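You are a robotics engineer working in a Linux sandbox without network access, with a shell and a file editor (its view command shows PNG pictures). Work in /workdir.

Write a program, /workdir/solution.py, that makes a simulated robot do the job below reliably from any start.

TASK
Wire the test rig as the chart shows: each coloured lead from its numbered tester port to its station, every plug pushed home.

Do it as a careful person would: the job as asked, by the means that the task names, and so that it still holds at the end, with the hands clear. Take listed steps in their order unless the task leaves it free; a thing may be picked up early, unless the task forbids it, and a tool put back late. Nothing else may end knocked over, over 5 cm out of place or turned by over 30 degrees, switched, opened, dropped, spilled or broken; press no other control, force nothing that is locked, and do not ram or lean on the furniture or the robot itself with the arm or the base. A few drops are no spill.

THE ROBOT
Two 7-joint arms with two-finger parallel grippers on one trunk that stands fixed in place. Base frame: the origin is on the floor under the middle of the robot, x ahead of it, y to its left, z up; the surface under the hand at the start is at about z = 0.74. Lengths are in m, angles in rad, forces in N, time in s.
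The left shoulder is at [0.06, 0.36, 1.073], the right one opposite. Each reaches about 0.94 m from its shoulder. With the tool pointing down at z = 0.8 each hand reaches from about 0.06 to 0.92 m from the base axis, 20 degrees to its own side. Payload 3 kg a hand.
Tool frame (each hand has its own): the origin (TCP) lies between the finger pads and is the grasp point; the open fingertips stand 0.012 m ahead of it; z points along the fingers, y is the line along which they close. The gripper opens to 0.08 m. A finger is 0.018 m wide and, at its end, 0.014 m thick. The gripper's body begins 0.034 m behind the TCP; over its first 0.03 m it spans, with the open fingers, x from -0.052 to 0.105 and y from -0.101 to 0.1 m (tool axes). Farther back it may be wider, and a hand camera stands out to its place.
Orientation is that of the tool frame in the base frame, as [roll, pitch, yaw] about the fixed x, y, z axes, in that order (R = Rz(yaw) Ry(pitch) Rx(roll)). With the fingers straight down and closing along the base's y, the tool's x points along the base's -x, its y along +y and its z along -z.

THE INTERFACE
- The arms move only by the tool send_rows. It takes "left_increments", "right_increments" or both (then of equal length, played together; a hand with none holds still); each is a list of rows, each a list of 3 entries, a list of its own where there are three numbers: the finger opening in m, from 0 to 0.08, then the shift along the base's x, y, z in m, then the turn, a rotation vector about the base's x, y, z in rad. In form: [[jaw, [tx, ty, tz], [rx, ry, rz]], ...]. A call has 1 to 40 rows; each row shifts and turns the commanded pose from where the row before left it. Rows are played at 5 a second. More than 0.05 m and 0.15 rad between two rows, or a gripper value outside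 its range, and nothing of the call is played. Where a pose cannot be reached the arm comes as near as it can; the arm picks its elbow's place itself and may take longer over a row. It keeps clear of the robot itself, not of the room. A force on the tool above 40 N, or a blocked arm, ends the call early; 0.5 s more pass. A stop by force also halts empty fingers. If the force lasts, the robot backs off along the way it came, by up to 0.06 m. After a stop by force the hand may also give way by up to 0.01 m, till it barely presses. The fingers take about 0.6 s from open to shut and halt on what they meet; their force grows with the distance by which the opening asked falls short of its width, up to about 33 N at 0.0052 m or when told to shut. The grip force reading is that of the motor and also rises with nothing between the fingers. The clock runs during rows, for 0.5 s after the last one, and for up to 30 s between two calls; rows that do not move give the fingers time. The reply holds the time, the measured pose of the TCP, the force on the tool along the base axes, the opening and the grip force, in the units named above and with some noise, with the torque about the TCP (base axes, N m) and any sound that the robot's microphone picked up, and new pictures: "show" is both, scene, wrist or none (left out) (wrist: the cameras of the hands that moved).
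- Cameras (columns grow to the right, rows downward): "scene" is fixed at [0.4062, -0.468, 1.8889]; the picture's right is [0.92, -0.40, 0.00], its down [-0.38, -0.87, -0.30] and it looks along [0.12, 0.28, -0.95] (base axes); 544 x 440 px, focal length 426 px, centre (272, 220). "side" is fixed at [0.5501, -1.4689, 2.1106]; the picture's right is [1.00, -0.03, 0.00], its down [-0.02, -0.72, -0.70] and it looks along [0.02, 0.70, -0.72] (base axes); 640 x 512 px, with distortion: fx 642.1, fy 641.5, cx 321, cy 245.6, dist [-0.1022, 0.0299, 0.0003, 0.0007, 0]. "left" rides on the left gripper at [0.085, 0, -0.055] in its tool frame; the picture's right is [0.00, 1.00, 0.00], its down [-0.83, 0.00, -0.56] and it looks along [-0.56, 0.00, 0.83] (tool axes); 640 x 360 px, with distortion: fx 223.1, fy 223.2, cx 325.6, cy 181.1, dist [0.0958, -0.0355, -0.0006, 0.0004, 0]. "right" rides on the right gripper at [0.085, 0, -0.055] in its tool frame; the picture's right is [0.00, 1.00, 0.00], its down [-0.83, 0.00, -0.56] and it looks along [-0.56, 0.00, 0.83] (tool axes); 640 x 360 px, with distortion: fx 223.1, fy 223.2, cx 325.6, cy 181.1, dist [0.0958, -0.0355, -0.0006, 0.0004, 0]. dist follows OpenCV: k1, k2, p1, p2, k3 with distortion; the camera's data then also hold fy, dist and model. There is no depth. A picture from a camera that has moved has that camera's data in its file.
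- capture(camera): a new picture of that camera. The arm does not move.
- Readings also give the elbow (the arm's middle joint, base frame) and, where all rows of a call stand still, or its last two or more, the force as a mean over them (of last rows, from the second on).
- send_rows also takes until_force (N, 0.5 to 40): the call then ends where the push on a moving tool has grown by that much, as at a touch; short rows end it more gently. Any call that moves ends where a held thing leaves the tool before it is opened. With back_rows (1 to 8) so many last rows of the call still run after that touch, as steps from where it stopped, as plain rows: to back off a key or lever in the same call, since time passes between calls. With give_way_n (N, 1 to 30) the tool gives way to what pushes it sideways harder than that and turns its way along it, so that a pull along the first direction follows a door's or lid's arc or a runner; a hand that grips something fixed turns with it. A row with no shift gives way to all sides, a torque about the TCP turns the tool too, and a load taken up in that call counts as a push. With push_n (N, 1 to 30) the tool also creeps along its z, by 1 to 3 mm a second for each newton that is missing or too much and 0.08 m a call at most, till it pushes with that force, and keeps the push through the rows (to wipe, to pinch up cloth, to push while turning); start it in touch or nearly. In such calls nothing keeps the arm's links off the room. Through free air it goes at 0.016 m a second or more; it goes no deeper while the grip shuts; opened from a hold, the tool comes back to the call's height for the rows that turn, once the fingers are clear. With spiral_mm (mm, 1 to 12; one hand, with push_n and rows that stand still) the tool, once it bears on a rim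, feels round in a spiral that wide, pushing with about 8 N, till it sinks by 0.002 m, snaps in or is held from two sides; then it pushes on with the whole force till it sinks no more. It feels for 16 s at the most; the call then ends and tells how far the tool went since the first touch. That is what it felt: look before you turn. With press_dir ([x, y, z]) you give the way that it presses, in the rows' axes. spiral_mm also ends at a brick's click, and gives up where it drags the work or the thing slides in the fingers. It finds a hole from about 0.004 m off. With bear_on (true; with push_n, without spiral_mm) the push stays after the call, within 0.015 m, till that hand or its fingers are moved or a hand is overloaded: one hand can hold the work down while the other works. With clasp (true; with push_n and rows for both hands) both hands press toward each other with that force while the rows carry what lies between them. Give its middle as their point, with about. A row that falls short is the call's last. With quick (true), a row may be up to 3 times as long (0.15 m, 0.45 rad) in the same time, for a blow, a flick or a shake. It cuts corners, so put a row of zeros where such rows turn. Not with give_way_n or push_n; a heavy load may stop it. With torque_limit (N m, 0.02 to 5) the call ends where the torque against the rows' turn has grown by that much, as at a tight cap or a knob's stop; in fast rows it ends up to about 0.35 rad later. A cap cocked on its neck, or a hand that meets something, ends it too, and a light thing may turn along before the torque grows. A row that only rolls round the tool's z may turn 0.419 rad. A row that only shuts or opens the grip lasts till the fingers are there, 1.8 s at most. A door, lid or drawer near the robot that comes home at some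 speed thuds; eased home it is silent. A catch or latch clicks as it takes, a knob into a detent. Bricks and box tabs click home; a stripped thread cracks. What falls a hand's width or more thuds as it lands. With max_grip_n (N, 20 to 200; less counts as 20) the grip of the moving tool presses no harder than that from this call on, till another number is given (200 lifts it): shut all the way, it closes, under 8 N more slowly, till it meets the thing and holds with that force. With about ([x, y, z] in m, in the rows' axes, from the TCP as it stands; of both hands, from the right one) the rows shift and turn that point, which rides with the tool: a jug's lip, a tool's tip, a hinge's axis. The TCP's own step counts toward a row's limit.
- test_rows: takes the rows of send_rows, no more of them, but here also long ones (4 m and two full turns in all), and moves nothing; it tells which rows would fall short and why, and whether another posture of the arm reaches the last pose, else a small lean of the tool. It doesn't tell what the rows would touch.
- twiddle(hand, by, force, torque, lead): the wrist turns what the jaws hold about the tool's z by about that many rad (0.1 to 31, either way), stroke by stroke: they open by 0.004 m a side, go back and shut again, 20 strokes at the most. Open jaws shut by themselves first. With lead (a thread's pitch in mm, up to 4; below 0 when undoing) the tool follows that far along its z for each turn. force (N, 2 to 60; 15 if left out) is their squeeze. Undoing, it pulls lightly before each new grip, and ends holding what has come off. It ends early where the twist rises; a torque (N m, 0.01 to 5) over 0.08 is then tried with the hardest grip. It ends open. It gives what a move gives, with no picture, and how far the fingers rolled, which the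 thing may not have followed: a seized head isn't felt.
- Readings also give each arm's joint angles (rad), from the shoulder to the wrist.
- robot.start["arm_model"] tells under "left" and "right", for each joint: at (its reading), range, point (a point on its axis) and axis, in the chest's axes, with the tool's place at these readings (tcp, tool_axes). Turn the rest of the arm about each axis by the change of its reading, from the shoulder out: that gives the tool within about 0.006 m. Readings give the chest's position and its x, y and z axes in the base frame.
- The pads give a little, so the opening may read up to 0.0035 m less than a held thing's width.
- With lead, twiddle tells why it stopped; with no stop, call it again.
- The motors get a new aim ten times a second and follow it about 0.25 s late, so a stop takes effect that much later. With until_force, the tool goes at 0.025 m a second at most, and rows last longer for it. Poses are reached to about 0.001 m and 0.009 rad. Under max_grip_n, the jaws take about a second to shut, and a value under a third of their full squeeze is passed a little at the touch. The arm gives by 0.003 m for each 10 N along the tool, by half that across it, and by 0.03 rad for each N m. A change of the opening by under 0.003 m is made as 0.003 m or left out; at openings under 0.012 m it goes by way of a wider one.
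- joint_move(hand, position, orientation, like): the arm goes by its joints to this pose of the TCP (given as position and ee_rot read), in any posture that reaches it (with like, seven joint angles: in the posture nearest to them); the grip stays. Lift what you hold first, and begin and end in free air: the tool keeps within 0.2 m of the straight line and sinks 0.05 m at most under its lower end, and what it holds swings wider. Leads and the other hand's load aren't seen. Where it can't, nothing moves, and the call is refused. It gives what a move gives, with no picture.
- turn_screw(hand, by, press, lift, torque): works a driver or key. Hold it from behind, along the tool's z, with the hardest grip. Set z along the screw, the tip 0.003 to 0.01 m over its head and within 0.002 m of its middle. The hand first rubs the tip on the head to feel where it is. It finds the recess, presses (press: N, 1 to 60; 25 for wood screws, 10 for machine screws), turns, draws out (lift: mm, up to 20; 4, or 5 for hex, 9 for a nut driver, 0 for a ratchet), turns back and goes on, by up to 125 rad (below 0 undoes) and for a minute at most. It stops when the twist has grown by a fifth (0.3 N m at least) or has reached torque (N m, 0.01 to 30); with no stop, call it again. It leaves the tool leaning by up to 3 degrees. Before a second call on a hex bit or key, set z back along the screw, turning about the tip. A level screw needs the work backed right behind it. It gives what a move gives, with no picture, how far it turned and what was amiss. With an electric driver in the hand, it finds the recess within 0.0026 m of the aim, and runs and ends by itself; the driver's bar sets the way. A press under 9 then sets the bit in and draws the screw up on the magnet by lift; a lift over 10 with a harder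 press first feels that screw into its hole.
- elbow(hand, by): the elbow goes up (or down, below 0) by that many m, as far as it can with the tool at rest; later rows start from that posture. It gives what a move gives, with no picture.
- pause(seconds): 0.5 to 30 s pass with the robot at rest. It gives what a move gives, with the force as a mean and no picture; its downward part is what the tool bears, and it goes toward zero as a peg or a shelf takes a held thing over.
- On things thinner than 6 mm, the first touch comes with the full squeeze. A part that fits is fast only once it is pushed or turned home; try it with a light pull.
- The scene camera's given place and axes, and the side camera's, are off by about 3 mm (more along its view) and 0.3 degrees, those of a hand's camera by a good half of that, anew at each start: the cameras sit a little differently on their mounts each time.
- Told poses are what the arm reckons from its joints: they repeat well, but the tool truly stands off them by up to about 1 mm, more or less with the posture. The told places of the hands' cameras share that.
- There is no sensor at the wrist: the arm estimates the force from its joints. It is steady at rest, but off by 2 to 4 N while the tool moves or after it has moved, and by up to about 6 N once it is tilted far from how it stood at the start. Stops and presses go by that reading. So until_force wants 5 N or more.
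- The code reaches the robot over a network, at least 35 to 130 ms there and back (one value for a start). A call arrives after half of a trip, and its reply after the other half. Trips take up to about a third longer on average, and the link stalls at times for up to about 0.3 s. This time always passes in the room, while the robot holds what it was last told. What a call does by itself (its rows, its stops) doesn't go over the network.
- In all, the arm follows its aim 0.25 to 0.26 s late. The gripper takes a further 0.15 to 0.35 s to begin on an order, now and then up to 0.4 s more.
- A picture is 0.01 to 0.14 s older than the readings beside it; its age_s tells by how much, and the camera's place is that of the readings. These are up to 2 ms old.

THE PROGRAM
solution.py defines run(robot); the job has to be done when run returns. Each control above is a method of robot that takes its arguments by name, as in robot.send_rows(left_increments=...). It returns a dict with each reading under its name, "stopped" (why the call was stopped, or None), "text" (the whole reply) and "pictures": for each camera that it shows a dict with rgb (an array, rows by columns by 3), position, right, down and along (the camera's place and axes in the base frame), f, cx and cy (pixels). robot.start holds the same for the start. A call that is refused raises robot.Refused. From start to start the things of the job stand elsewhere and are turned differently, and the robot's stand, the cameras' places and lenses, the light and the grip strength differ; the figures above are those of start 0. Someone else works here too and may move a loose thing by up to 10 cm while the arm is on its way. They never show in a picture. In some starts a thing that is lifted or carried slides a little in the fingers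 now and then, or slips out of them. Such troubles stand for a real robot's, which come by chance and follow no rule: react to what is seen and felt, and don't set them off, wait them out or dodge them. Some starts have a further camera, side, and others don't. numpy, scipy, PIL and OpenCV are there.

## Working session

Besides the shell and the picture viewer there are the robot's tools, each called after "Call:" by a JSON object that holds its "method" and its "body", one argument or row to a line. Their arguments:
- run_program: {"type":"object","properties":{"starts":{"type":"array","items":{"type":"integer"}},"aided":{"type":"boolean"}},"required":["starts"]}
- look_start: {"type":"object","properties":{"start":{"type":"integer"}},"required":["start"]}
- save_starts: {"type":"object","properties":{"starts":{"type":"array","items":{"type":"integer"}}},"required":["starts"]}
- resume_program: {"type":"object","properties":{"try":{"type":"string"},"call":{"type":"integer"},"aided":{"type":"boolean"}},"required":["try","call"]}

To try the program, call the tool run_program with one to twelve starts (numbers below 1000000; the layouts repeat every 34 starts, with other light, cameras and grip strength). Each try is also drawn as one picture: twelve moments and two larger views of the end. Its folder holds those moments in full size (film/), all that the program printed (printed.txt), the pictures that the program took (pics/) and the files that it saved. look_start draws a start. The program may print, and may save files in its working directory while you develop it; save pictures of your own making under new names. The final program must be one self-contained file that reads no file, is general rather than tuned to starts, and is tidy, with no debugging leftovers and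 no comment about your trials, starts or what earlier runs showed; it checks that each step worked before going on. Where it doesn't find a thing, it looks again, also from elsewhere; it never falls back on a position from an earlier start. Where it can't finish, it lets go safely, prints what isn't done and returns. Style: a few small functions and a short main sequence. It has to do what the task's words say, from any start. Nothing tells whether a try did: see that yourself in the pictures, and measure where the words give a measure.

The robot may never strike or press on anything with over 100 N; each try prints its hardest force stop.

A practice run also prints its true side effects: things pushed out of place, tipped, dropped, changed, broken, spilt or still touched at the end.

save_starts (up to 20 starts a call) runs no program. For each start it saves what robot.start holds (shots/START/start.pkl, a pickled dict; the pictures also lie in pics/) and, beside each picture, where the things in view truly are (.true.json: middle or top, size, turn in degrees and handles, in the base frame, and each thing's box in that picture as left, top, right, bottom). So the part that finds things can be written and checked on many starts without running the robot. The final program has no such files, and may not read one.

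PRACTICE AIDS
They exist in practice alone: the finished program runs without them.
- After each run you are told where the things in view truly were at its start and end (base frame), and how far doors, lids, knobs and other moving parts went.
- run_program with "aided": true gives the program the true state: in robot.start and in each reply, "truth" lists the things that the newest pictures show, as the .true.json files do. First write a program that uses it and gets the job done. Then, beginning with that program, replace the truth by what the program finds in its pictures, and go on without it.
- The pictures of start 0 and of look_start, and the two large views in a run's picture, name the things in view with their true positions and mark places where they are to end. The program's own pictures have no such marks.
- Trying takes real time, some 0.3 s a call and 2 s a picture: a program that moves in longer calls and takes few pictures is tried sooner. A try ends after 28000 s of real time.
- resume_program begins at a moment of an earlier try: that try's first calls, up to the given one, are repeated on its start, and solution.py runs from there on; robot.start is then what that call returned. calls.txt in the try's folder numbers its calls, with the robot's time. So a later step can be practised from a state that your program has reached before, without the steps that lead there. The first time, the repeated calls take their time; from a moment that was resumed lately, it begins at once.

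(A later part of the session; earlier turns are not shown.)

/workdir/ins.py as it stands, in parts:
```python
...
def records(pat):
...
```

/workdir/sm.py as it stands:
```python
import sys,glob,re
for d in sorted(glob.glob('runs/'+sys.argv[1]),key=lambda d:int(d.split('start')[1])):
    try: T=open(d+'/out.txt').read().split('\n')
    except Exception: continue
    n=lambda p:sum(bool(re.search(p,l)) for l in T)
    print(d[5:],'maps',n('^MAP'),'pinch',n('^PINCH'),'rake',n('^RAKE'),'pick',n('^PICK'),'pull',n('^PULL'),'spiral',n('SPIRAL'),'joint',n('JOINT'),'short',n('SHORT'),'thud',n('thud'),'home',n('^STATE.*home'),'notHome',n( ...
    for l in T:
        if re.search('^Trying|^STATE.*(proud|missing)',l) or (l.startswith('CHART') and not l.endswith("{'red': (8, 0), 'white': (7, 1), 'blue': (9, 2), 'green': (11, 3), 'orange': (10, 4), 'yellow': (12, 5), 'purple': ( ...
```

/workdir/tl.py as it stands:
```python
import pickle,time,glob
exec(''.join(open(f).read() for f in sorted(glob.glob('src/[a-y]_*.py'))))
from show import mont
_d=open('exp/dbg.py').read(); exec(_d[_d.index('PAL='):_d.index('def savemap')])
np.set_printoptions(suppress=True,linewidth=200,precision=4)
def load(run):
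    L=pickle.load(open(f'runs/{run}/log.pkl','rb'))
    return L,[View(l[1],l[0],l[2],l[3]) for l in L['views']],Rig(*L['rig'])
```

```bash
cd /workdir; nproc; python - <<'E'
import re,glob,collections
T=collections.defaultdict(list)
for f in glob.glob('runs/017_start*/out.txt'):
    for l in open(f):
        m=re.match(r'TRIAL (\w+) (\d+) \((.*?)\) pull (\d+) (\w+) (.*)',l)
        if not m: continue
        tr=[(float(a),int(b),bool(c)) for a,b,c in re.findall(r'(-?\d+\.\d):(-?\d+)\(.*?\)(\*?)',m[6])]
        k=next((i for i,t in enumerate(tr) if t[2]),len(tr)); peak=max(t[1] for t in tr[:k])
        T[m[3]].append('%d'%peak if m[5]=='True' else 'R' if tr[-1][0]<-7.4 else 'J')
for k,v in T.items(): print(k.ljust(10),len(v),'R',v.count('R'),'J',v.count('J'),' '.join(v))
E
grep -n "!!" runs/017_start8/out.txt | head; tail -30 runs/017_start8/out.txt | cut -c1-260
```

```text
2
0, 0, 0    119 R 0 J 6 13 14 14 15 14 13 13 12 20 15 16 14 12 13 14 14 14 15 15 13 14 J 12 15 13 13 15 J 12 15 15 14 11 J 15 15 13 15 16 12 13 13 17 11 J 14 14 J 13 20 20 17 14 15 16 18 15 16 18 12 17 15 13 13 15 15 14 18 13 15 15 13 14 J 14 14 13 16 14 14 14 16 11 13 15 15 15 15 15 16 16 13 16 14 13 13 14 14 15 15 15 10 12 15 13 13 14 16 14 13 12 12 15 16 17 14 12 15 12
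0, 1, 0    112 R 0 J 1 15 16 16 16 14 14 16 14 16 14 18 16 13 15 16 14 13 14 16 15 15 12 14 12 13 12 15 13 13 15 14 13 12 12 17 16 14 14 14 13 14 15 14 12 16 15 17 12 14 16 13 14 18 14 14 14 15 16 16 17 13 13 12 15 15 14 15 14 15 17 14 12 16 15 13 13 13 14 13 16 14 14 14 14 13 12 12 17 12 15 15 14 15 13 15 11 17 14 14 13 J 16 13 13 13 15 16 17 16 16 17 13
0, -1, 0   111 R 0 J 17 13 15 15 15 16 J 15 12 J J 16 13 13 15 15 10 15 14 15 12 J 17 15 J 14 12 13 12 14 18 15 14 13 14 J J 14 14 J J 11 J J 15 J 16 J 12 14 13 13 J 17 14 14 14 13 16 13 17 15 13 14 12 19 16 11 14 16 16 15 15 13 12 13 15 13 13 14 11 17 16 14 14 12 15 13 12 J 13 16 15 14 15 14 13 13 15 12 14 14 12 J J 13 14 13 15 12 14 16
0, 2, 0    94 R 2 J 1 12 15 18 14 14 14 13 14 13 12 12 15 14 14 15 14 12 15 14 17 13 13 12 16 15 14 12 15 15 14 13 13 13 14 15 17 15 15 16 16 16 13 16 18 17 21 15 12 14 16 13 12 13 16 15 15 13 15 14 14 14 14 15 14 15 16 16 12 13 19 14 R 16 15 16 14 12 13 12 15 15 J 14 14 16 11 16 13 12 16 18 R 16 17
0, -2, 0   93 R 26 J 8 15 15 13 R R J R 16 16 20 11 15 15 J J R 12 17 R 11 R 16 15 R J 15 15 14 18 R J 11 R 14 14 14 16 R 21 R 15 14 14 R 15 17 12 20 14 15 13 J 16 14 13 R R 15 R R R 14 12 R 16 10 14 14 11 14 14 15 15 R 15 J R 13 R R 15 R R 11 17 R 11 16 14 15 J R 13
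1, 0, 0    85 R 0 J 6 J 14 12 13 15 16 16 14 J 14 14 16 15 15 J 14 14 14 J 16 14 14 13 15 J 14 12 13 15 16 13 17 14 J 13 13 14 13 13 16 11 14 16 17 12 14 15 13 13 14 14 15 16 13 11 15 14 17 13 14 14 12 13 13 16 15 12 15 12 10 15 16 14 13 15 15 14 14 13 14 14 16 14 15 16
-1, 0, 0   79 R 1 J 6 13 14 14 16 14 J J 20 J 16 14 17 15 14 15 13 14 14 J 22 15 14 17 15 19 R 17 15 11 15 15 13 14 17 16 15 J 16 15 16 J 13 14 15 16 13 14 16 14 16 15 17 18 18 15 15 14 14 13 14 16 15 12 14 13 15 13 12 14 13 12 13 14 12 16 15 13 15 14
2, 0, 0    73 R 0 J 3 14 13 12 J 15 14 13 12 13 13 13 12 16 13 13 J 16 17 15 17 15 14 14 14 14 15 14 14 15 16 13 12 12 15 17 16 15 15 14 J 14 14 12 15 12 14 16 14 11 12 11 15 15 14 17 13 15 15 15 11 16 13 17 12 13 17 16 15 15 14 16 13 14
-2, 0, 0   70 R 8 J 7 R 17 14 J R 12 J 14 17 14 13 14 14 14 13 12 14 J J R 15 12 17 13 16 R 16 R 14 15 J 14 J 18 18 13 16 15 R 15 14 R 16 16 14 15 16 15 14 13 16 14 15 14 14 21 12 10 16 12 15 17 J 15 R 12 16 13 15 14
0, 0, 5    62 R 0 J 39 16 J J J 15 J J J J J J J J J 18 J 21 J 17 19 19 15 J 16 J J 18 J 13 J 15 J J J 16 J 16 J J J J J J J 21 J J 17 J J J J 15 16 J J 13 J 18 18 14 19
0, 0, -5   23 R 0 J 0 14 12 15 15 12 13 17 14 15 12 17 15 13 14 15 15 16 13 13 13 17 15 12
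0, 3, 0    23 R 6 J 6 16 J R J J R 16 J R 19 R R 15 J 13 12 R 19 14 J 16 18 17
0, -3, 0   17 R 16 J 0 R R R R R R R R R R R R R R 15 R R
3, 0, 0    17 R 5 J 0 12 18 15 15 13 12 R 16 16 13 R R R 15 R 15 14
-3, 0, 0   17 R 8 J 1 15 15 R R R J 13 15 R 17 14 15 13 R R R R
0, 0, -10  16 R 1 J 14 J 18 J J J J J J J J J J J J R J
0, 0, 8    3 R 0 J 2 13 J J
130:   !! 369.1  pop
141:   !! 404.4  pop
152:   !! 439.9  pop
214:   !! 606.2  pop
221:   !! 635.7  pop
229:   !! 669.9  pop
240:   !! 706.5  pop
247:   !! 737.2  pop
256:   !! 770.7  pop
263:   !! 802.5  pop
  File "solution.py", line 1041, in run
    amiss = wire(Job(arms, rig, wiring))
  File "solution.py", line 1027, in wire
    stuck = 0 if attempt(job, work_on, job, bench, job.unfinished()) else stuck + 1
                 ~~~~~~~^^^^^^^^^^^^^^^^^^^^^^^^^^^^^^^^^^^^^^^^^^^^
  File "solution.py", line 988, in attempt
    done = action(*arguments)
  File "solution.py", line 978, in work_on
    or plug_in(job, bench, colours, 0.03) or lay_out(job, bench, in_landing, 0.9)
       ~~~~~~~^^^^^^^^^^^^^^^^^^^^^^^^^^^
  File "solution.py", line 874, in plug_in
    insert(arm, job.rig, index, hold)
    ~~~~~~^^^^^^^^^^^^^^^^^^^^^^^^^^^
  File "solution.py", line 1151, in insert
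    _ins(arm, rig, index, hold)
    ~~~~^^^^^^^^^^^^^^^^^^^^^^^
  File "solution.py", line 748, in insert
    if not push(arm, rig, seated, idle):
           ~~~~^^^^^^^^^^^^^^^^^^^^^^^^
  File "solution.py", line 1115, in push
    try: ok=_push(arm,rig,seated,idle,**k)
            ~~~~~^^^^^^^^^^^^^^^^^^^^^^^^^
  File "solution.py", line 729, in push
    force = (idle - arm.reading("mean force")) @ rig.inward
                    ~~~~~~~~~~~^^^^^^^^^^^^^^
  File "solution.py", line 361, in reading
    return np.array(self.reply[f"{self.name}_{name}"])
                    ~~~~~~~~~~^^^^^^^^^^^^^^^^^^^^^^^
KeyError: 'left_mean force'
real 11094.44997048378
```

```bash
cd /workdir; python - <<'E'
from ins import *
for r in records('016_*'):
    if not r['ok']: print(r['run'],r['arm'],r['col'],r['idx'],'score',r['score'],'z',r['z'],'hold',r['hold'],'grip',r['grip'],'dy %.1f dz %.1f'%(r['dy'],r['dz']),'end',r['end'],'peak',r['peak'])
E
```

```text
016_start0 left blue 2 score 0.94 z 0.7466 hold [-4.1, 0.0, 14.7] grip 33.0 dy -0.2 dz -1.8 end -5.7 peak 23.0
016_start0 left white 1 score 0.95 z 0.7466 hold [-5.0, 0.0, 14.0] grip 32.6 dy -0.2 dz -1.8 end -5.2 peak 25.0
016_start0 left red 8 score 0.92 z 0.7464 hold [-4.1, 0.0, 13.8] grip 32.9 dy -0.2 dz -1.6 end -3.9 peak 25.0
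016_start0 left red 0 score 0.94 z 0.7465 hold [-5.0, 0.0, 13.8] grip 33.0 dy -0.2 dz -1.7 end -10.2 peak 16.0
016_start0 left red 0 score 0.93 z 0.7465 hold [-4.3, -0.0, 13.7] grip 32.5 dy -0.2 dz -1.7 end -9.3 peak 15.0
016_start2 left white 7 score 0.95 z 0.7467 hold [-4.0, -0.0, 13.8] grip 35.2 dy -0.5 dz -1.3 end -4.9 peak 24.0
016_start2 left white 1 score 0.95 z 0.7468 hold [-5.0, -0.0, 13.9] grip 35.3 dy -0.5 dz -1.4 end -3.4 peak 24.0
016_start4 right orange 10 score 0.95 z 0.7463 hold [-5.3, 0.0, 14.2] grip 39.7 dy -0.6 dz -1.1 end -5.1 peak 25.0
016_start4 right orange 10 score 0.9 z 0.7457 hold [-4.1, -0.0, 14.5] grip 39.7 dy -0.5 dz -0.5 end -8.1 peak 14.0
016_start4 left blue 2 score 0.94 z 0.747 hold [-4.6, -0.0, 14.1] grip 39.8 dy -0.3 dz -2.0 end -9.4 peak 15.0
016_start4 left white 1 score 0.95 z 0.7469 hold [-4.7, -0.0, 14.6] grip 39.7 dy -0.3 dz -1.9 end -3.9 peak 23.0
016_start4 right orange 4 score 0.93 z 0.7484 hold [-4.7, 0.0, 14.4] grip 39.3 dy -0.3 dz -3.4 end -7.1 peak 15.0
016_start5 right orange 10 score 0.93 z 0.747 hold [-4.7, -0.0, 14.4] grip 28.4 dy -0.4 dz -1.0 end -3.1 peak 23.0
016_start5 right yellow 12 score 0.94 z 0.7473 hold [-4.7, -0.0, 14.5] grip 28.7 dy -0.9 dz -0.2 end -1.9 peak 23.0
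016_start5 right yellow 12 score 0.92 z 0.7467 hold [-4.5, -0.0, 13.6] grip 28.9 dy -1.1 dz -1.9 end -3.5 peak 25.0
016_start5 right yellow 12 score 0.82 z 0.7468 hold [-5.4, -0.0, 13.6] grip 29.1 dy -1.5 dz -0.6 end -8.4 peak 15.0
016_start5 right yellow 12 score 0.86 z 0.7501 hold [-4.9, -0.0, 13.9] grip 28.8 dy 0.1 dz -4.1 end -1.4 peak 24.0
016_start5 right yellow 12 score 0.91 z 0.7495 hold [-4.3, -0.0, 14.4] grip 28.7 dy -0.4 dz -3.5 end 3.7 peak 23.0
016_start5 right yellow 5 score 0.89 z 0.7465 hold [-5.0, 0.0, 14.4] grip 29.2 dy -0.4 dz -0.4 end -5.7 peak 27.0
016_start6 right green 11 score 0.95 z 0.7466 hold [-5.0, 0.0, 14.3] grip 33.5 dy -0.8 dz -0.8 end -2.4 peak 26.0
016_start6 left blue 9 score 0.95 z 0.7467 hold [-5.3, -0.0, 13.5] grip 33.7 dy -0.8 dz -0.9 end -5.1 peak 25.0
016_start7 right green 11 score 0.88 z 0.7457 hold [-4.3, 0.0, 14.7] grip 24.1 dy 0.8 dz -0.3 end -9.6 peak 14.0
016_start7 right orange 10 score 0.91 z 0.7499 hold [-4.4, -0.0, 14.0] grip 23.8 dy -0.1 dz -4.5 end -8.5 peak 15.0
016_start7 right yellow 12 score 0.87 z 0.746 hold [-4.0, -0.0, 14.7] grip 24.0 dy 0.4 dz -1.0 end -8.2 peak 17.0
016_start7 right yellow 5 score 0.85 z 0.748 hold [-4.6, -0.0, 13.4] grip 24.0 dy 0.9 dz -2.8 end -9.0 peak 17.0
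016_start7 right yellow 5 score 0.71 z 0.7489 hold [-4.9, 0.0, 13.9] grip 24.1 dy 0.8 dz -3.5 end -7.1 peak 16.0
016_start7 right yellow 12 score 0.95 z 0.7464 hold [-4.7, -0.0, 14.6] grip 24.0 dy 0.5 dz -1.1 end -4.2 peak 24.0
016_start7 right yellow 12 score 0.9 z 0.7463 hold [-5.0, -0.0, 14.3] grip 24.0 dy 0.3 dz -1.4 end -9.0 peak 15.0
```

```bash
cd /workdir; cat t9.py; cat show.py; grep -n "!!" runs/017_start8/out.txt | grep -v pop | head -5; grep -n -B6 -A3 "force" runs/017_start8/out.txt | grep -v "^.*TRIAL" | head -60 | cut -c1-230
```

```text
exec(open('tl.py').read())
from ins import records
ims=[]
for run in ('016_start0','016_start7','016_start4'):
    L,V,rig=load(run); R=records(run); st=L['stand']
    for r,(k,c,i) in zip(R,st):
        if len(ims)<40 and (not r['ok'] or np.random.rand()<.3):
            im=cv2.resize(V[k].rgb[::-1,::-1][50:190,265:365],None,fx=2,fy=2,interpolation=cv2.INTER_CUBIC)
            cv2.putText(im,'%s %d %.1f'%('ok' if r['ok'] else 'NO',r['peak'],r['end']),(2,14),0,.5,(0,255,255)); cv2.putText(im,'z%.1f %s'%(r['z']*1e3-747,'seen' if r['seen'] else ''),(2,30),0,.5,(0,255,255)); ims.append(im)
mont(ims,8,'v/b.png',1)
import sys,pickle,numpy as np,cv2
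def mont(ims,cols,out,scale=1):
    ims=[cv2.resize(i,None,fx=scale,fy=scale,interpolation=cv2.INTER_CUBIC) for i in ims]
    h=max(i.shape[0] for i in ims); w=max(i.shape[1] for i in ims)
    rows=(len(ims)+cols-1)//cols
    M=np.zeros((rows*h,cols*w,3),np.uint8)
    for k,i in enumerate(ims):
        if i.ndim==2: i=np.dstack([i]*3)
        M[k//cols*h:k//cols*h+i.shape[0],k%cols*w:k%cols*w+i.shape[1]]=i
    cv2.imwrite(out,M[...,::-1])
1361:   !! 4327.7 stopped in row 6 (right hand): the force on the tool changed by as much as was asked; the commanded pose now l None
1574:   !! 5050.8 stopped in row 4 (left hand): the force on the tool changed by as much as was asked; the commanded pose now li None
2229:   !! 7357.5 stopped in row 7 (right hand): the force on the tool changed by as much as was asked; the commanded pose now l None
2247:   !! 7399.4 stopped in row 6 (right hand): the force on the tool changed by as much as was asked; the commanded pose now l None
2266:   !! 7440.2 stopped in row 7 (right hand): the force on the tool changed by as much as was asked; the commanded pose now l None
853- socket 13 [0. 0. 0.]
854-   move right t 2633.3 [ 0.673 -0.49   0.79   0.001  0.524] err [-0.5 -0.1  1.2  5.2  5.4] F [ 0.5 -1.4 -1. ] w 0.0129 q [-2.3 -1.2  2.1  2.   2.   0.8 -1.4] 
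855-   move right t 2634.1 [ 0.685 -0.49   0.79   0.001  0.524] err [ 0.3 -0.1 -0.5 -3.1 -5.6] F [-0.6 -0.2 -2.3] w 0.0129 q [-2.3 -1.2  2.1  2.   2.   0.8 -1.4] 
856-   move right t 2634.9 [ 0.685 -0.49   0.79   0.001  0.524] err [ 0.1  0.1 -0.5 -4.5  3.4] F [-0.2 -0.1 -1.3] w 0.0129 q [-2.3 -1.2  2.1  2.   2.   0.8 -1.4] 
857-   move right t 2635.8 [ 0.685 -0.49   0.79   0.001  0.524] err [ 0.2 -0.1  0.6  5.1  3.4] F [ 0.4 -0.6 -2.9] w 0.0129 q [-2.3 -1.2  2.1  2.   2.   0.8 -1.4] 
858- PUSH False -11.9:0 -10.1:-0 -8.3:-0 -7.8:2 -6.5:4 -5.7:5 -5.3:8 -4.0:10 -3.7:13 -3.6:17 -2.7:22 -2.5:24 | yz [1.1 0.8] Fyz [-5.4 -3.3] w 0.0128
859:   SPIRAL time_s: 2658.9 | left_position: [0.3405, 0.53, 1.0732] | left_ee_rot: [-3.135, -0.002, 3.137] | left_wrist_force: [-1.0, -0.5, 0.2] | left_mean force: [-1.23, 0.17, -0.05] | left_torque: [0.01, -0.1, 0.12] | left_gri
860- PUSH False -2.7:3 -2.7:11 -2.7:14 -2.6:19 -2.5:22 -2.0:27 | yz [1.6 1.4] Fyz [-3.  -2.9] w 0.013
861-   move right t 2670.2 [ 0.598 -0.49   0.84   0.001  0.524] err [-0.7  0.6 -1.1  5.1  0.4] F [ 1.9 -1.  -2.1] w 0.013 q [-2.1 -1.   1.9  2.3  2.   0.8 -1.5] 
862-Trying anew: the plug did not go home
--
1350- socket 13 [-0.   1.  -0.1]
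1351-   move right t 4277.1 [ 0.674 -0.489  0.789  0.001  0.524] err [-0.  -0.4  0.4  2.6  1.4] F [ 1.4 -1.7 -2.1] w 0.0131 q [-2.1 -1.4  1.9  2.1  2.1  1.  -1.3] 
1352-   move right t 4278.0 [ 0.686 -0.489  0.789  0.001  0.524] err [ 0.6  1.  -0.   3.7 -0.6] F [-0.5 -0.9 -2.4] w 0.0131 q [-2.2 -1.4  1.9  2.   2.1  1.  -1.3] 
1353-   move right t 4278.8 [ 0.686 -0.489  0.789  0.001  0.524] err [ 0.6 -0.1 -0.6 -5.5  0.4] F [ 0.7 -0.9 -2.6] w 0.0131 q [-2.2 -1.4  1.9  2.   2.1  1.  -1.3] 
1354-   move right t 4279.6 [ 0.686 -0.489  0.789  0.001  0.524] err [-0.4 -0.6  0.1  3.7  2.4] F [ 2.4  0.7 -2.1] w 0.0131 q [-2.2 -1.4  1.9  2.   2.1  1.  -1.3] 
1355- PUSH False -11.9:1 -10.8:2 -9.0:3 -8.0:3 -7.2:5 -7.1:8 -6.9:14 -6.8:17 -6.1:22 -5.6:23 | yz [-1.6  1.7] Fyz [-1.1 -3.7] w 0.0131
1356:   SPIRAL time_s: 4311.1 | left_position: [0.3399, 0.5298, 1.073] | left_ee_rot: [-3.141, -0.003, 3.14] | left_wrist_force: [-0.9, -0.3, -0.9] | left_mean force: [-0.91, -0.25, -0.9] | left_torque: [-0.1, -0.06, -0.13] | left
1357- PUSH False 2.4:5 3.4:9 4.1:10 | yz [-5.2  3.6] Fyz [ 0.2 -2.4] w 0.0131
1358-   move right t 4318.8 [ 0.599 -0.489  0.839  0.001  0.524] err [-0.5 -0.5 -0.6  0.7  0.4] F [ 2.7 -1.1 -4.5] w 0.0131 q [-2.  -1.3  1.8  2.3  2.1  1.1 -1.4] 
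1359-Trying anew: the plug did not go home
1360-   move right t 4325.8 [ 0.471 -0.293  0.778  2.081  0.524] err [ 0.2  0.1  1.1 -1.  -5.6] F [ 0.1  0.1 -2.4] w 0.0131 q [-1.8 -1.3  1.8  2.4  1.6  1.7 -3. ] 
1361:   !! 4327.7 stopped in row 6 (right hand): the force on the tool changed by as much as was asked; the commanded pose now l None
1362-   move right t 4327.7 [ 0.471 -0.293  0.761  2.081  0.524] err [ 0.1 -1.   8.2 -0.4  7.4] F [ 1.2  0.  -1.3] w 0.0131 q [-1.8 -1.3  1.9  2.3  1.6  1.7 -3.1] SHORT
1363-   move right t 4331.1 [ 0.495 -0.337  0.98   2.08   0.1  ] err [-0.5 -0.3  0.2  0.   0. ] F [ 1.5  0.3 -3. ] w 0.0261 q [-1.5 -1.3  1.3  2.4  1.2  1.7 -2.9] 
1364-   move right t 4335.4 [ 0.34  -0.53   1.073  0.     0.   ] err [-0.5  0.1 -1.4  1.6 -3. ] F [ 1.3  1.1 -2.8] w 0.0798 q [-1.9 -1.4  0.9  2.6  1.   1.8 -1.4] 
--
1518-   move right t 4859.5 [ 0.502 -0.245  1.149 -0.837  0.2  ] err [-0.3  0.2 -1.7 -0.2 -1. ] F [-1.1 -3.  -2.7] w 0.0132 q [-1.4 -1.4  1.   2.2  1.1  1.8  0.3] 
1519-   move right t 4866.2 [ 0.664 -0.49   0.824  0.001  0.524] err [-0.4  0.3 -0.  -4.5  3.4] F [ 1.2 -1.5 -1.6] w 0.0131 q [-2.1 -1.4  1.8  2.1  2.1  1.1 -1.3] 
1520- socket 13 [0. 0. 0.]
1521-   move right t 4868.1 [ 0.674 -0.49   0.789  0.001  0.524] err [ 0.4  0.2  0.1 -4.1  0.4] F [ 0.   0.2 -1. ] w 0.0131 q [-2.1 -1.4  1.9  2.1  2.1  1.  -1.3] 
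1522-   move right t 4868.9 [ 0.686 -0.49   0.789  0.001  0.524] err [-0.5 -0.1  0.4  6.2 -1.6] F [-0.7 -1.7 -2.5] w 0.0131 q [-2.2 -1.4  1.9  2.   2.1  1.  -1.3] 
1523- PUSH False -11.9:0 -9.9:1 -8.9:0 -7.1:1 -6.7:4 -6.0:7 -5.6:10 -5.5:15 -4.8:19 -4.5:22 -4.3:26 | yz [0.2 1.5] Fyz [-5.1 -2.3] w 0.0131
1524:   SPIRAL time_s: 4901.6 | left_position: [0.34, 0.53, 1.0733] | left_ee_rot: [3.14, -0.003, -3.137] | left_wrist_force: [-2.3, -1.0, -0.5] | left_mean force: [-1.99, 0.26, -0.68] | left_torque: [-0.03, -0.13, -0.08] | left_g
1525- PUSH False -3.7:11 -3.6:14 -3.2:19 -2.7:22 -2.2:24 | yz [1.7 8.3] Fyz [-4.4 -0.5] w 0.0131
1526-   move right t 4911.8 [ 0.599 -0.49   0.839  0.001  0.524] err [ 1.   1.6 -0.9  4.6 -8.6] F [ 1.2 -2.1 -2.7] w 0.0131 q [-2.  -1.3  1.8  2.3  2.1  1.1 -1.4] 
1527-Trying anew: the plug did not go home
--
1563-   move left t 5004.1 [ 0.485 -0.13   1.149  0.769  0.2  ] err [ 2.4  1.7  0.7 -4.4 -1. ] F [0.2 1.  1. ] w 0.0128 q [ 0.6  0.3  0.3  1.5 -0.3  1.4  1.8] 
1564-   move left t 5010.8 [0.663 0.1   0.824 0.001 0.524] err [-1.  -0.6  0.4  2.6  1.4] F [-1.2  0.3  1.4] w 0.0128 q [ 0.4  0.6 -0.1  2.  -1.1  0.1  1.5] 
1565- socket 9 [0. 0. 0.]
1566-   move left t 5012.6 [0.674 0.1   0.789 0.001 0.524] err [ 0.2 -0.6  0.2 -3.9  0.4] F [-0.7 -0.3  2.3] w 0.0128 q [ 0.5  0.7 -0.2  1.9 -1.2  0.1  1.5] 
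1567-   move left t 5013.5 [0.686 0.1   0.789 0.001 0.524] err [-0.4  0.2 -0.2  5.7 -3.6] F [-2.4 -0.8  1. ] w 0.0128 q [ 0.4  0.7 -0.1  1.9 -1.1  0.1  1.5] 
1568- PUSH False -13.0:5 -12.9:9 -12.9:11 -12.6:17 | yz [-0.7  0.2] Fyz [-1.9 -3.6] w 0.0128
1569:   SPIRAL time_s: 5029.6 | left_position: [0.6953, 0.0995, 0.794] | left_ee_rot: [3.138, 0.503, -3.138] | left_wrist_force: [-0.9, -0.7, 1.9] | left_mean force: [-8.35, -0.4, 1.6] | left_torque: [-0.22, 0.21, -0.18] | left_gr
1570- PUSH False -3.4:1 -2.2:4 -0.9:5 0.8:4 2.0:4 3.3:6 4.1:8 | yz [-1.5  4.9] Fyz [ 0.6 -2.2] w 0.0131
1571-   move left t 5042.4 [0.599 0.1   0.839 0.001 0.524] err [0.7 1.4 0.1 3.7 4.4] F [ 0.3 -2.6  1.2] w 0.0131 q [ 0.6  0.5 -0.3  2.2 -1.3  0.1  1.7] 
1572-Trying anew: the plug did not go home
1573-   move left t 5049.4 [ 0.422 -0.072  0.778 -3.354  0.524] err [ 0.6 -2.3 -1.6  0.4 -1.6] F [-2.5 -0.8  2.9] w 0.0131 q [-0.1  1.3  1.1  1.7 -0.8  1.3 -2.1] 
1574:   !! 5050.8 stopped in row 4 (left hand): the force on the tool changed by as much as was asked; the commanded pose now li None
1575-   move left t 5050.8 [ 0.422 -0.072  0.761 -3.354  0.524] err [ 1.3 -1.2 13.4 -0.5  1.4] F [-1.3 -1.5  2.9] w 0.0131 q [-0.1  1.3  1.1  1.7 -0.8  1.3 -2.1] SHORT
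1576-   move left t 5056.1 [ 0.472 -0.084  0.98  -3.354  0.1  ] err [-0.8 -0.1  0.2  3.7 -6. ] F [-2.1 -0.7 -0.3] w 0.0261 q [-0.3  0.9  1.4  1.8 -0.9  1.3 -2. ] 
1577-   move left t 5062.4 [0.34  0.53  1.073 0.    0.   ] err [ 0.2 -0.5 -0.6 -0.4  2. ] F [-0.6 -0.7  1.6] w 0.08 q [-2.6  1.2  2.3  2.6 -0.8  1.5  0.2] 
--
2218-   move right t 7305.0 [ 0.664 -0.49   0.824  0.001  0.524] err [ 0.5  0.1 -0.7  3.2  0.4] F [ 0.   0.1 -0.3] w 0.0126 q [-2.1 -1.4  1.8  2.1  2.1  1.1 -1.3] 
2219- socket 13 [0. 0. 0.]
2220-   move right t 7306.9 [ 0.674 -0.49   0.79   0.001  0.524] err [-0.6  0.1  0.7  1.6 -0.6] F [ 0.4 -0.9 -1.4] w 0.0126 q [-2.1 -1.5  1.9  2.1  2.2  1.  -1.3] 
2221-   move right t 7307.7 [ 0.686 -0.49   0.79   0.001  0.524] err [ 0.3  0.2 -0.7  1.7  3.4] F [-0.9 -1.9 -2.7] w 0.0126 q [-2.2 -1.4  1.9  2.   2.1  1.  -1.3] 
2222-   move right t 7308.6 [ 0.686 -0.49   0.79   0.001  0.524] err [-0.2 -0.   0.4  1.7  3.4] F [-0.3 -1.1 -3.2] w 0.0126 q [-2.2 -1.4  1.9  2.   2.1  1.  -1.3] 
2223- PUSH False -12.1:0 -10.3:-0 -9.3:0 -9.0:5 -8.9:9 -8.3:13 -7.9:18 | yz [-0.5 -1.5] Fyz [-3.   1.6] w 0.0126
```

```bash
cd /workdir; grep -n "!!" runs/017_start8/out.txt | grep -v pop | tail -4 | cut -c1-200; grep -n -B45 "^Traceback" runs/017_start8/out.txt | tail -14 | cut -c1-230; sed -i 's/if len(ims)<40 and/if len(ims)<32 and/' t9.py; python t9.py
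```

```text
2841:   !! 9355.1 stopped in row 5 (right hand): the force on the tool changed by as much as was asked; the commanded pose now l None
2843:   !! 9358.4  thud
3193:   !! 10534.1 stopped in row 6 (left hand): the force on the tool changed by as much as was asked; the commanded pose now li None
3477:   !! 11470.0 stopped in row 16 (left hand): the force on the tool passed its limit at 48 N (the readings are from after the None
4667-   move left t 15501.5 [ 0.395  0.097  0.779 -1.749  0.524] err [-0.3 -0.4  0.1  6.6 -1.6] F [-1.5 -0.3  1.1] w 0.0261 q [-0.3  0.6  0.9  2.6  1.   0.1 -2.3] 
4668-   move left t 15504.1 [ 0.395  0.097  0.761 -1.749  0.524] err [-0.4  0.2  0.7  0.7  0.4] F [-1.9 -0.3  2.5] w 0.0261 q [-0.4  0.7  0.9  2.6  1.  -0.  -2.3] 
4669- hold [-4.3  0.  14.9] w 0.0126 grip 32.7
4670-   move left t 15509.8 [ 0.416  0.215  1.15  -1.749  0.1  ] err [ 0.1 -0.7 -0.6 -4.2  3. ] F [-1.3 -2.4 -0.5] w 0.0126 q [ 0.1 -0.6  0.2  2.4  0.2  1.3 -1.6] 
4671-LOWER [0.28  0.155] [0.059 0.33 ]
4672-   move left t 15514.5 [0.443 0.065 1.149 0.559 0.2  ] err [-0.3 -0.3  0.4 -4.2 -4. ] F [-2.  -0.8 -1.7] w 0.0126 q [-0.5 -0.6  1.   2.2  0.4  1.2  0.9] 
4673-   move left t 15521.5 [0.663 0.24  0.824 0.001 0.524] err [-0.6  0.3 -0.3 -0.4 -1.6] F [ 0.  -2.  -0.1] w 0.0126 q [-2.7 -0.6  2.9  2.3 -0.  -0.2  0.3] 
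4674- socket 7 [0. 0. 0.]
4675-   move left t 15523.4 [0.673 0.24  0.79  0.001 0.524] err [-0.5  0.3  0.5 -5.1  3.4] F [-0.7 -1.1  0.5] w 0.0126 q [-2.7 -0.7  2.9  2.2 -0.1 -0.2  0.4] 
4676-   move left t 15524.2 [0.685 0.24  0.79  0.001 0.524] err [ 0.5  0.6 -0.4  3.2  0.4] F [-1.1 -0.7 -0.2] w 0.0126 q [-2.7 -0.7  2.9  2.1 -0.1 -0.2  0.4] 
4677-   move left t 15525.0 [0.685 0.24  0.79  0.001 0.524] err [-0.2 -0.3 -0.2  3.2  0.4] F [-1.   0.  -0.4] w 0.0126 q [-2.7 -0.7  2.9  2.2 -0.1 -0.2  0.4] 
4678- PUSH False -11.7:2 -9.8:1 -8.1:1 -7.6:1 -6.8:7 -6.5:10 -6.6:14 -6.5:16 -6.4:22 -5.7:23 | yz [-0.3 -3.6] Fyz [0.1 2.5] w 0.0126
4679-   SPIRAL time_s: 15556.3 | left_position: [0.6958, 0.242, 0.7909] | left_ee_rot: [-3.128, 0.518, -3.14] | left_wrist_force: [-10.0, -3.0, 0.6] | left_mean force: [-9.08, -1.98, 0.58] | left_torque: [-0.23, 0.07, -0.08] | lef
4680:Traceback (most recent call last):
```

View /workdir/v/b.png

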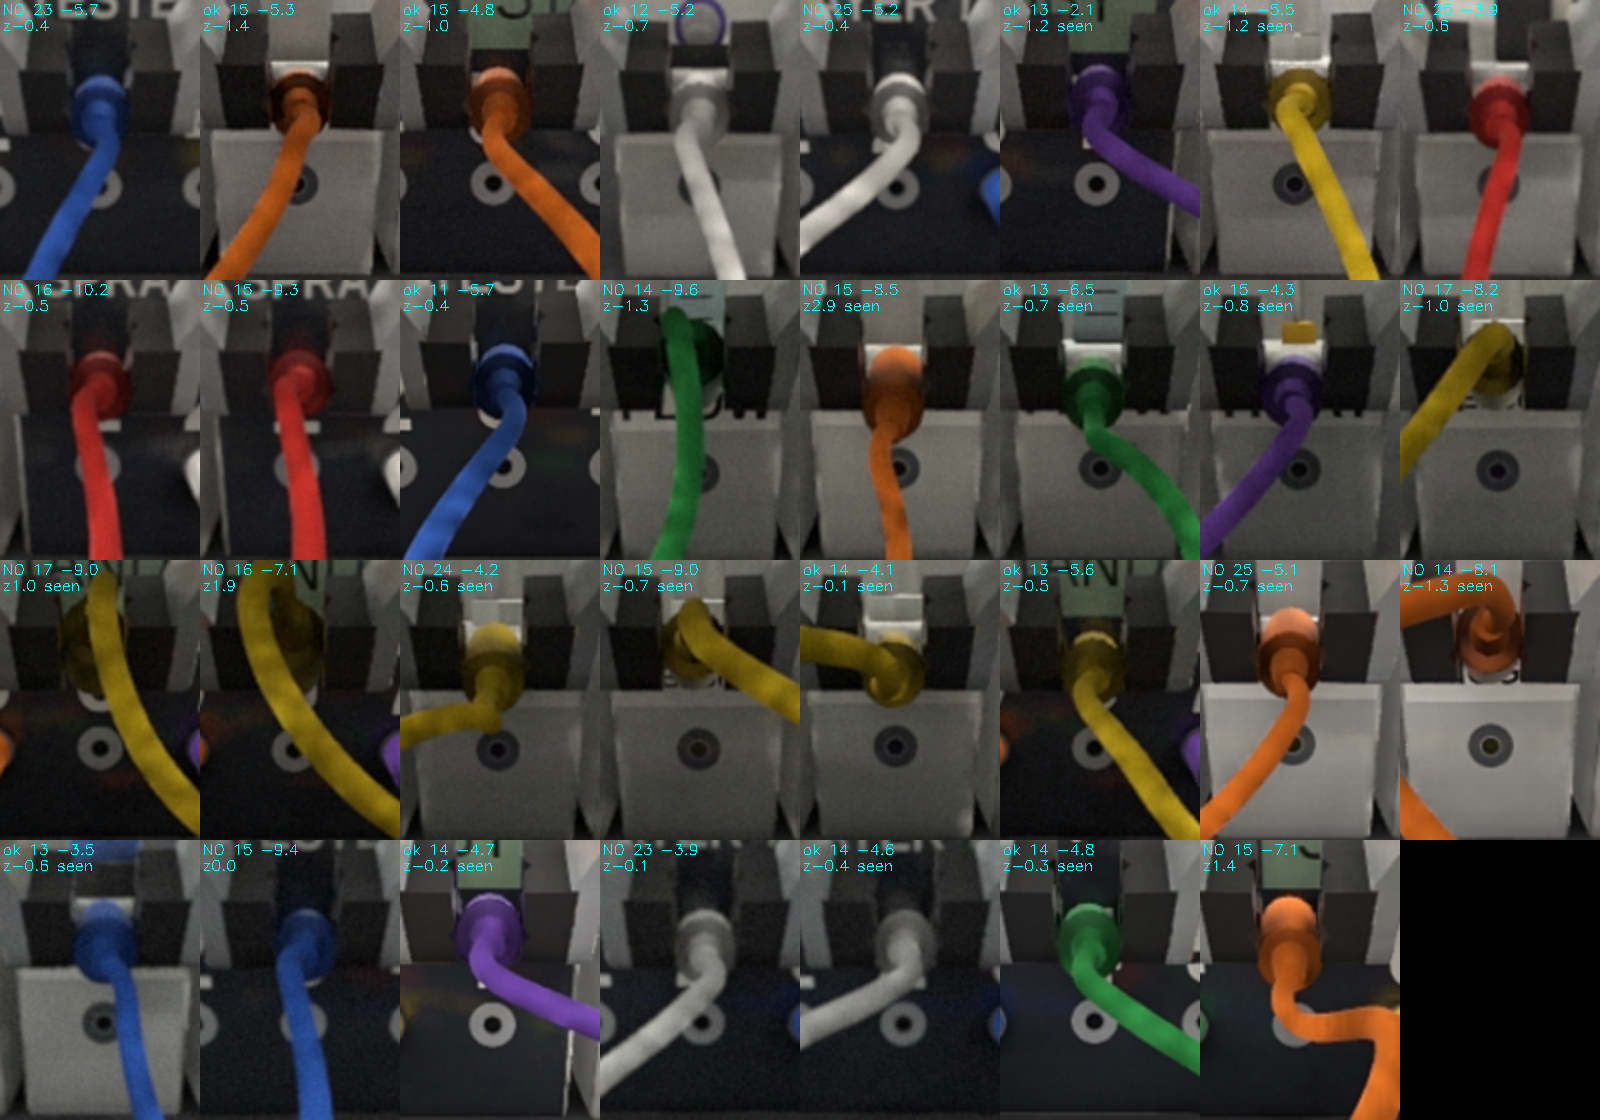

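```bash
cd /workdir; python sm.py '016_*' | cut -c1-170; for s in 0 1 2 4 6 7 8; do grep -n -B3 -E "^Trying anew: (the arm fell|something|stopped|the fingers)" runs/016_start$s/out.txt | cut -c1-200 | sed "s/^/s$s /"; done | head -90
```

```text
016_start0 maps 25 pinch 7 rake 1 pick 17 pull 0 spiral 5 joint 2 short 2 thud 0 home 14 notHome 0 | All leads are wired as the chart shows. real 873.
      Trying anew: the arm fell short
      Trying anew: the arm fell short
      Trying anew: the plug did not go home
016_start1 maps 22 pinch 6 rake 2 pick 14 pull 0 spiral 0 joint 4 short 0 thud 0 home 14 notHome 0 | All leads are wired as the chart shows. real 706.
016_start2 maps 21 pinch 6 rake 1 pick 14 pull 0 spiral 2 joint 0 short 0 thud 0 home 14 notHome 0 | All leads are wired as the chart shows. real 738.
016_start4 maps 28 pinch 6 rake 2 pick 19 pull 1 spiral 5 joint 6 short 2 thud 0 home 14 notHome 0 | All leads are wired as the chart shows. real 992.
      Trying anew: the plug did not go home
      Trying anew: the plug did not go home
      Trying anew: the plug did not go home
      Trying anew: the plug did not go home
016_start5 maps 80 pinch 18 rake 1 pick 53 pull 8 spiral 7 joint 9 short 5 thud 2 home 0 notHome 0 | Not done: the leads yellow real 2506
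      Trying anew: the plug did not go home
      Trying anew: the plug did not go home
      Trying anew: the plug did not go home
      Trying anew: the plug is not where it was seen
      Trying anew: the plug is not where it was seen
      Trying anew: the plug is not where it was seen
      Trying anew: the plug is not where it was seen
      Trying anew: the plug is not where it was seen
      Trying anew: the lead is not where it was seen
      Trying anew: something lies under the fingers
      Trying anew: the plug did not go home
      Trying anew: the plug is not where it was seen
      Trying anew: the plug is not where it was seen
      Trying anew: the plug is not where it was seen
      Trying anew: the plug is not where it was seen
      Trying anew: the plug is not where it was seen
      Trying anew: the plug is not where it was seen
      Trying anew: the plug is not where it was seen
      Trying anew: the plug is not where it was seen
      Trying anew: the plug is not where it was seen
      Trying anew: the plug is not where it was seen
      Trying anew: the plug is not where it was seen
      Trying anew: the fingers did not close on the lead alone
      Trying anew: the plug did not go home
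      Trying anew: the plug is not where it was seen
      Trying anew: the plug is not where it was seen
      Trying anew: the plug is not where it was seen
      Trying anew: the plug is not where it was seen
      Trying anew: the plug is not where it was seen
      Trying anew: the plug is not where it was seen
      Trying anew: the lead is not where it was seen
      Trying anew: the plug did not go home
      Trying anew: the plug is not where it was seen
      Trying anew: the plug is not where it was seen
      Trying anew: the plug is not where it was seen
      Trying anew: the plug did not go home
016_start6 maps 31 pinch 8 rake 2 pick 19 pull 2 spiral 2 joint 5 short 0 thud 0 home 14 notHome 0 | All leads are wired as the chart shows. real 1036
      Trying anew: the plug did not go home
      Trying anew: the plug is not where it was seen
      Trying anew: the plug did not go home
016_start7 maps 41 pinch 7 rake 1 pick 31 pull 2 spiral 7 joint 9 short 9 thud 0 home 14 notHome 0 | All leads are wired as the chart shows. real 1345
      Trying anew: the plug did not go home
      Trying anew: the plug did not go home
      Trying anew: the plug did not go home
      Trying anew: the plug did not go home
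      Trying anew: the plug is not where it was seen
      Trying anew: the plug did not go home
      Trying anew: the plug did not go home
      Trying anew: something lies under the fingers
      Trying anew: the plug is not where it was seen
      Trying anew: something lies under the fingers
      Trying anew: the plug is not where it was seen
      Trying anew: something lies under the fingers
      Trying anew: the plug is not where it was seen
      Trying anew: something lies under the fingers
      Trying anew: the plug is not where it was seen
016_start8 maps 20 pinch 6 rake 0 pick 14 pull 0 spiral 0 joint 2 short 0 thud 0 home 14 notHome 0 | All leads are wired as the chart shows. real 731.
s0 433-   move right t 1224.3 [ 0.341 -0.271  0.846  1.57   0.1  ] err [-0.8  0.3 -0.2  1.8 -4. ] F [ 1.  -0.1  1. ] w 0.0256 q [ 1.1 -0.3 -1.1  3.  -0.7  0.3 -0.9] 
s0 434- fit 0.95 [3.4 0.3 0. ] -0.05 z 0.7448
s0 435-   move right t 1226.3 [ 0.343 -0.29   0.801  1.517  0.524] err [  -3.2   17.    39.    46.6 -369.6] F [ 2.6 -1.3  0.5] w 0.0256 q [ 1.3 -0.3 -1.3  3.  -0.7  0.3 -0.9] SHORT
s0 436:Trying anew: the arm fell short
s0 --
s0 449-   move right t 1258.7 [ 0.341 -0.272  0.846  1.57   0.1  ] err [-0.4 -0.4  0.5 -3.5 -1. ] F [ 1.2 -2.   0.6] w 0.026 q [ 1.2 -0.3 -1.2  3.  -0.7  0.3 -0.9] 
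s0 450- fit 0.95 [3.4 1.8 0. ] -0.05 z 0.7448
s0 451-   move right t 1260.6 [ 0.343 -0.29   0.801  1.52   0.524] err [  -2.9   15.5   40.4   43.1 -378.6] F [ 1.8 -0.7  0.1] w 0.026 q [ 1.2 -0.3 -1.3  3.  -0.7  0.3 -0.9] SHORT
s0 452:Trying anew: the arm fell short
s7 676-   move right t 1938.1 [ 0.479 -0.22   0.775  2.92   0.524] err [ 0.2  0.2 -0.1  1.7  2.4] F [-0.4  2.2 -1. ] w 0.0264 q [-2.  -0.8  2.2  2.2  0.9  1.2 -3.3] 
s7 677-   !! 1940.2 stopped in row 7 (right hand): the force on the tool changed by as much as was asked; the commanded pose now l None
s7 678-   move right t 1940.2 [ 0.479 -0.22   0.757  2.92   0.524] err [ 1.1 -0.2  8.3  1.6 -1.6] F [1.9 3.2 0.3] w 0.0264 q [-2.  -0.8  2.2  2.1  0.9  1.2 -3.3] SHORT
s7 679:Trying anew: something lies under the fingers
s7 --
s7 735-   move right t 2093.8 [ 0.479 -0.22   0.775  2.929  0.524] err [-0.6  0.1  0.4  0.7  0.4] F [ 2.6  2.2 -0.6] w 0.0257 q [ 0.3  0.5 -0.   2.2  0.3  0.9 -2.9] 
s7 736-   !! 2096.2 stopped in row 9 (right hand): the force on the tool changed by as much as was asked; the commanded pose now l None
s7 737-   move right t 2096.2 [ 0.479 -0.22   0.757  2.929  0.524] err [ 1.6  0.2  7.   0.6 -3.6] F [2.1 1.8 0.5] w 0.0257 q [ 0.3  0.5 -0.   2.2  0.3  0.9 -2.9] SHORT
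s7 738:Trying anew: something lies under the fingers
s7 --
s7 822-   move right t 2322.0 [ 0.479 -0.22   0.775  2.936  0.524] err [ 0.   0.5 -0.  -0.3  0.4] F [ 1.7  1.1 -1.8] w 0.0261 q [ 2.4 -0.8 -2.2  2.2 -0.5  1.  -2.3] 
s7 823-   !! 2324.1 stopped in row 7 (right hand): the force on the tool changed by as much as was asked; the commanded pose now l None
s7 824-   move right t 2324.1 [ 0.479 -0.22   0.757  2.936  0.524] err [1.  0.  7.8 0.8 0.4] F [ 2.4  1.4 -2. ] w 0.0261 q [ 2.4 -0.8 -2.2  2.2 -0.5  1.  -2.3] SHORT
s7 825:Trying anew: something lies under the fingers
s7 --
s7 910-   move right t 2536.3 [ 0.479 -0.22   0.775  2.931  0.524] err [ 0.  -0.3  0.   2.6  1.4] F [ 0.5  2.1 -0.5] w 0.0257 q [ 0.2  0.5  0.   2.2  0.3  0.9 -2.9] 
s7 911-   !! 2538.8 stopped in row 10 (right hand): the force on the tool changed by as much as was asked; the commanded pose now  None
s7 912-   move right t 2538.8 [ 0.479 -0.22   0.757  2.931  0.524] err [ 0.8  0.2  6.7 -4.5 -3.6] F [ 2.3  2.5 -0.2] w 0.0257 q [ 0.2  0.5  0.   2.2  0.3  0.9 -2.9] SHORT
s7 913:Trying anew: something lies under the fingers
```

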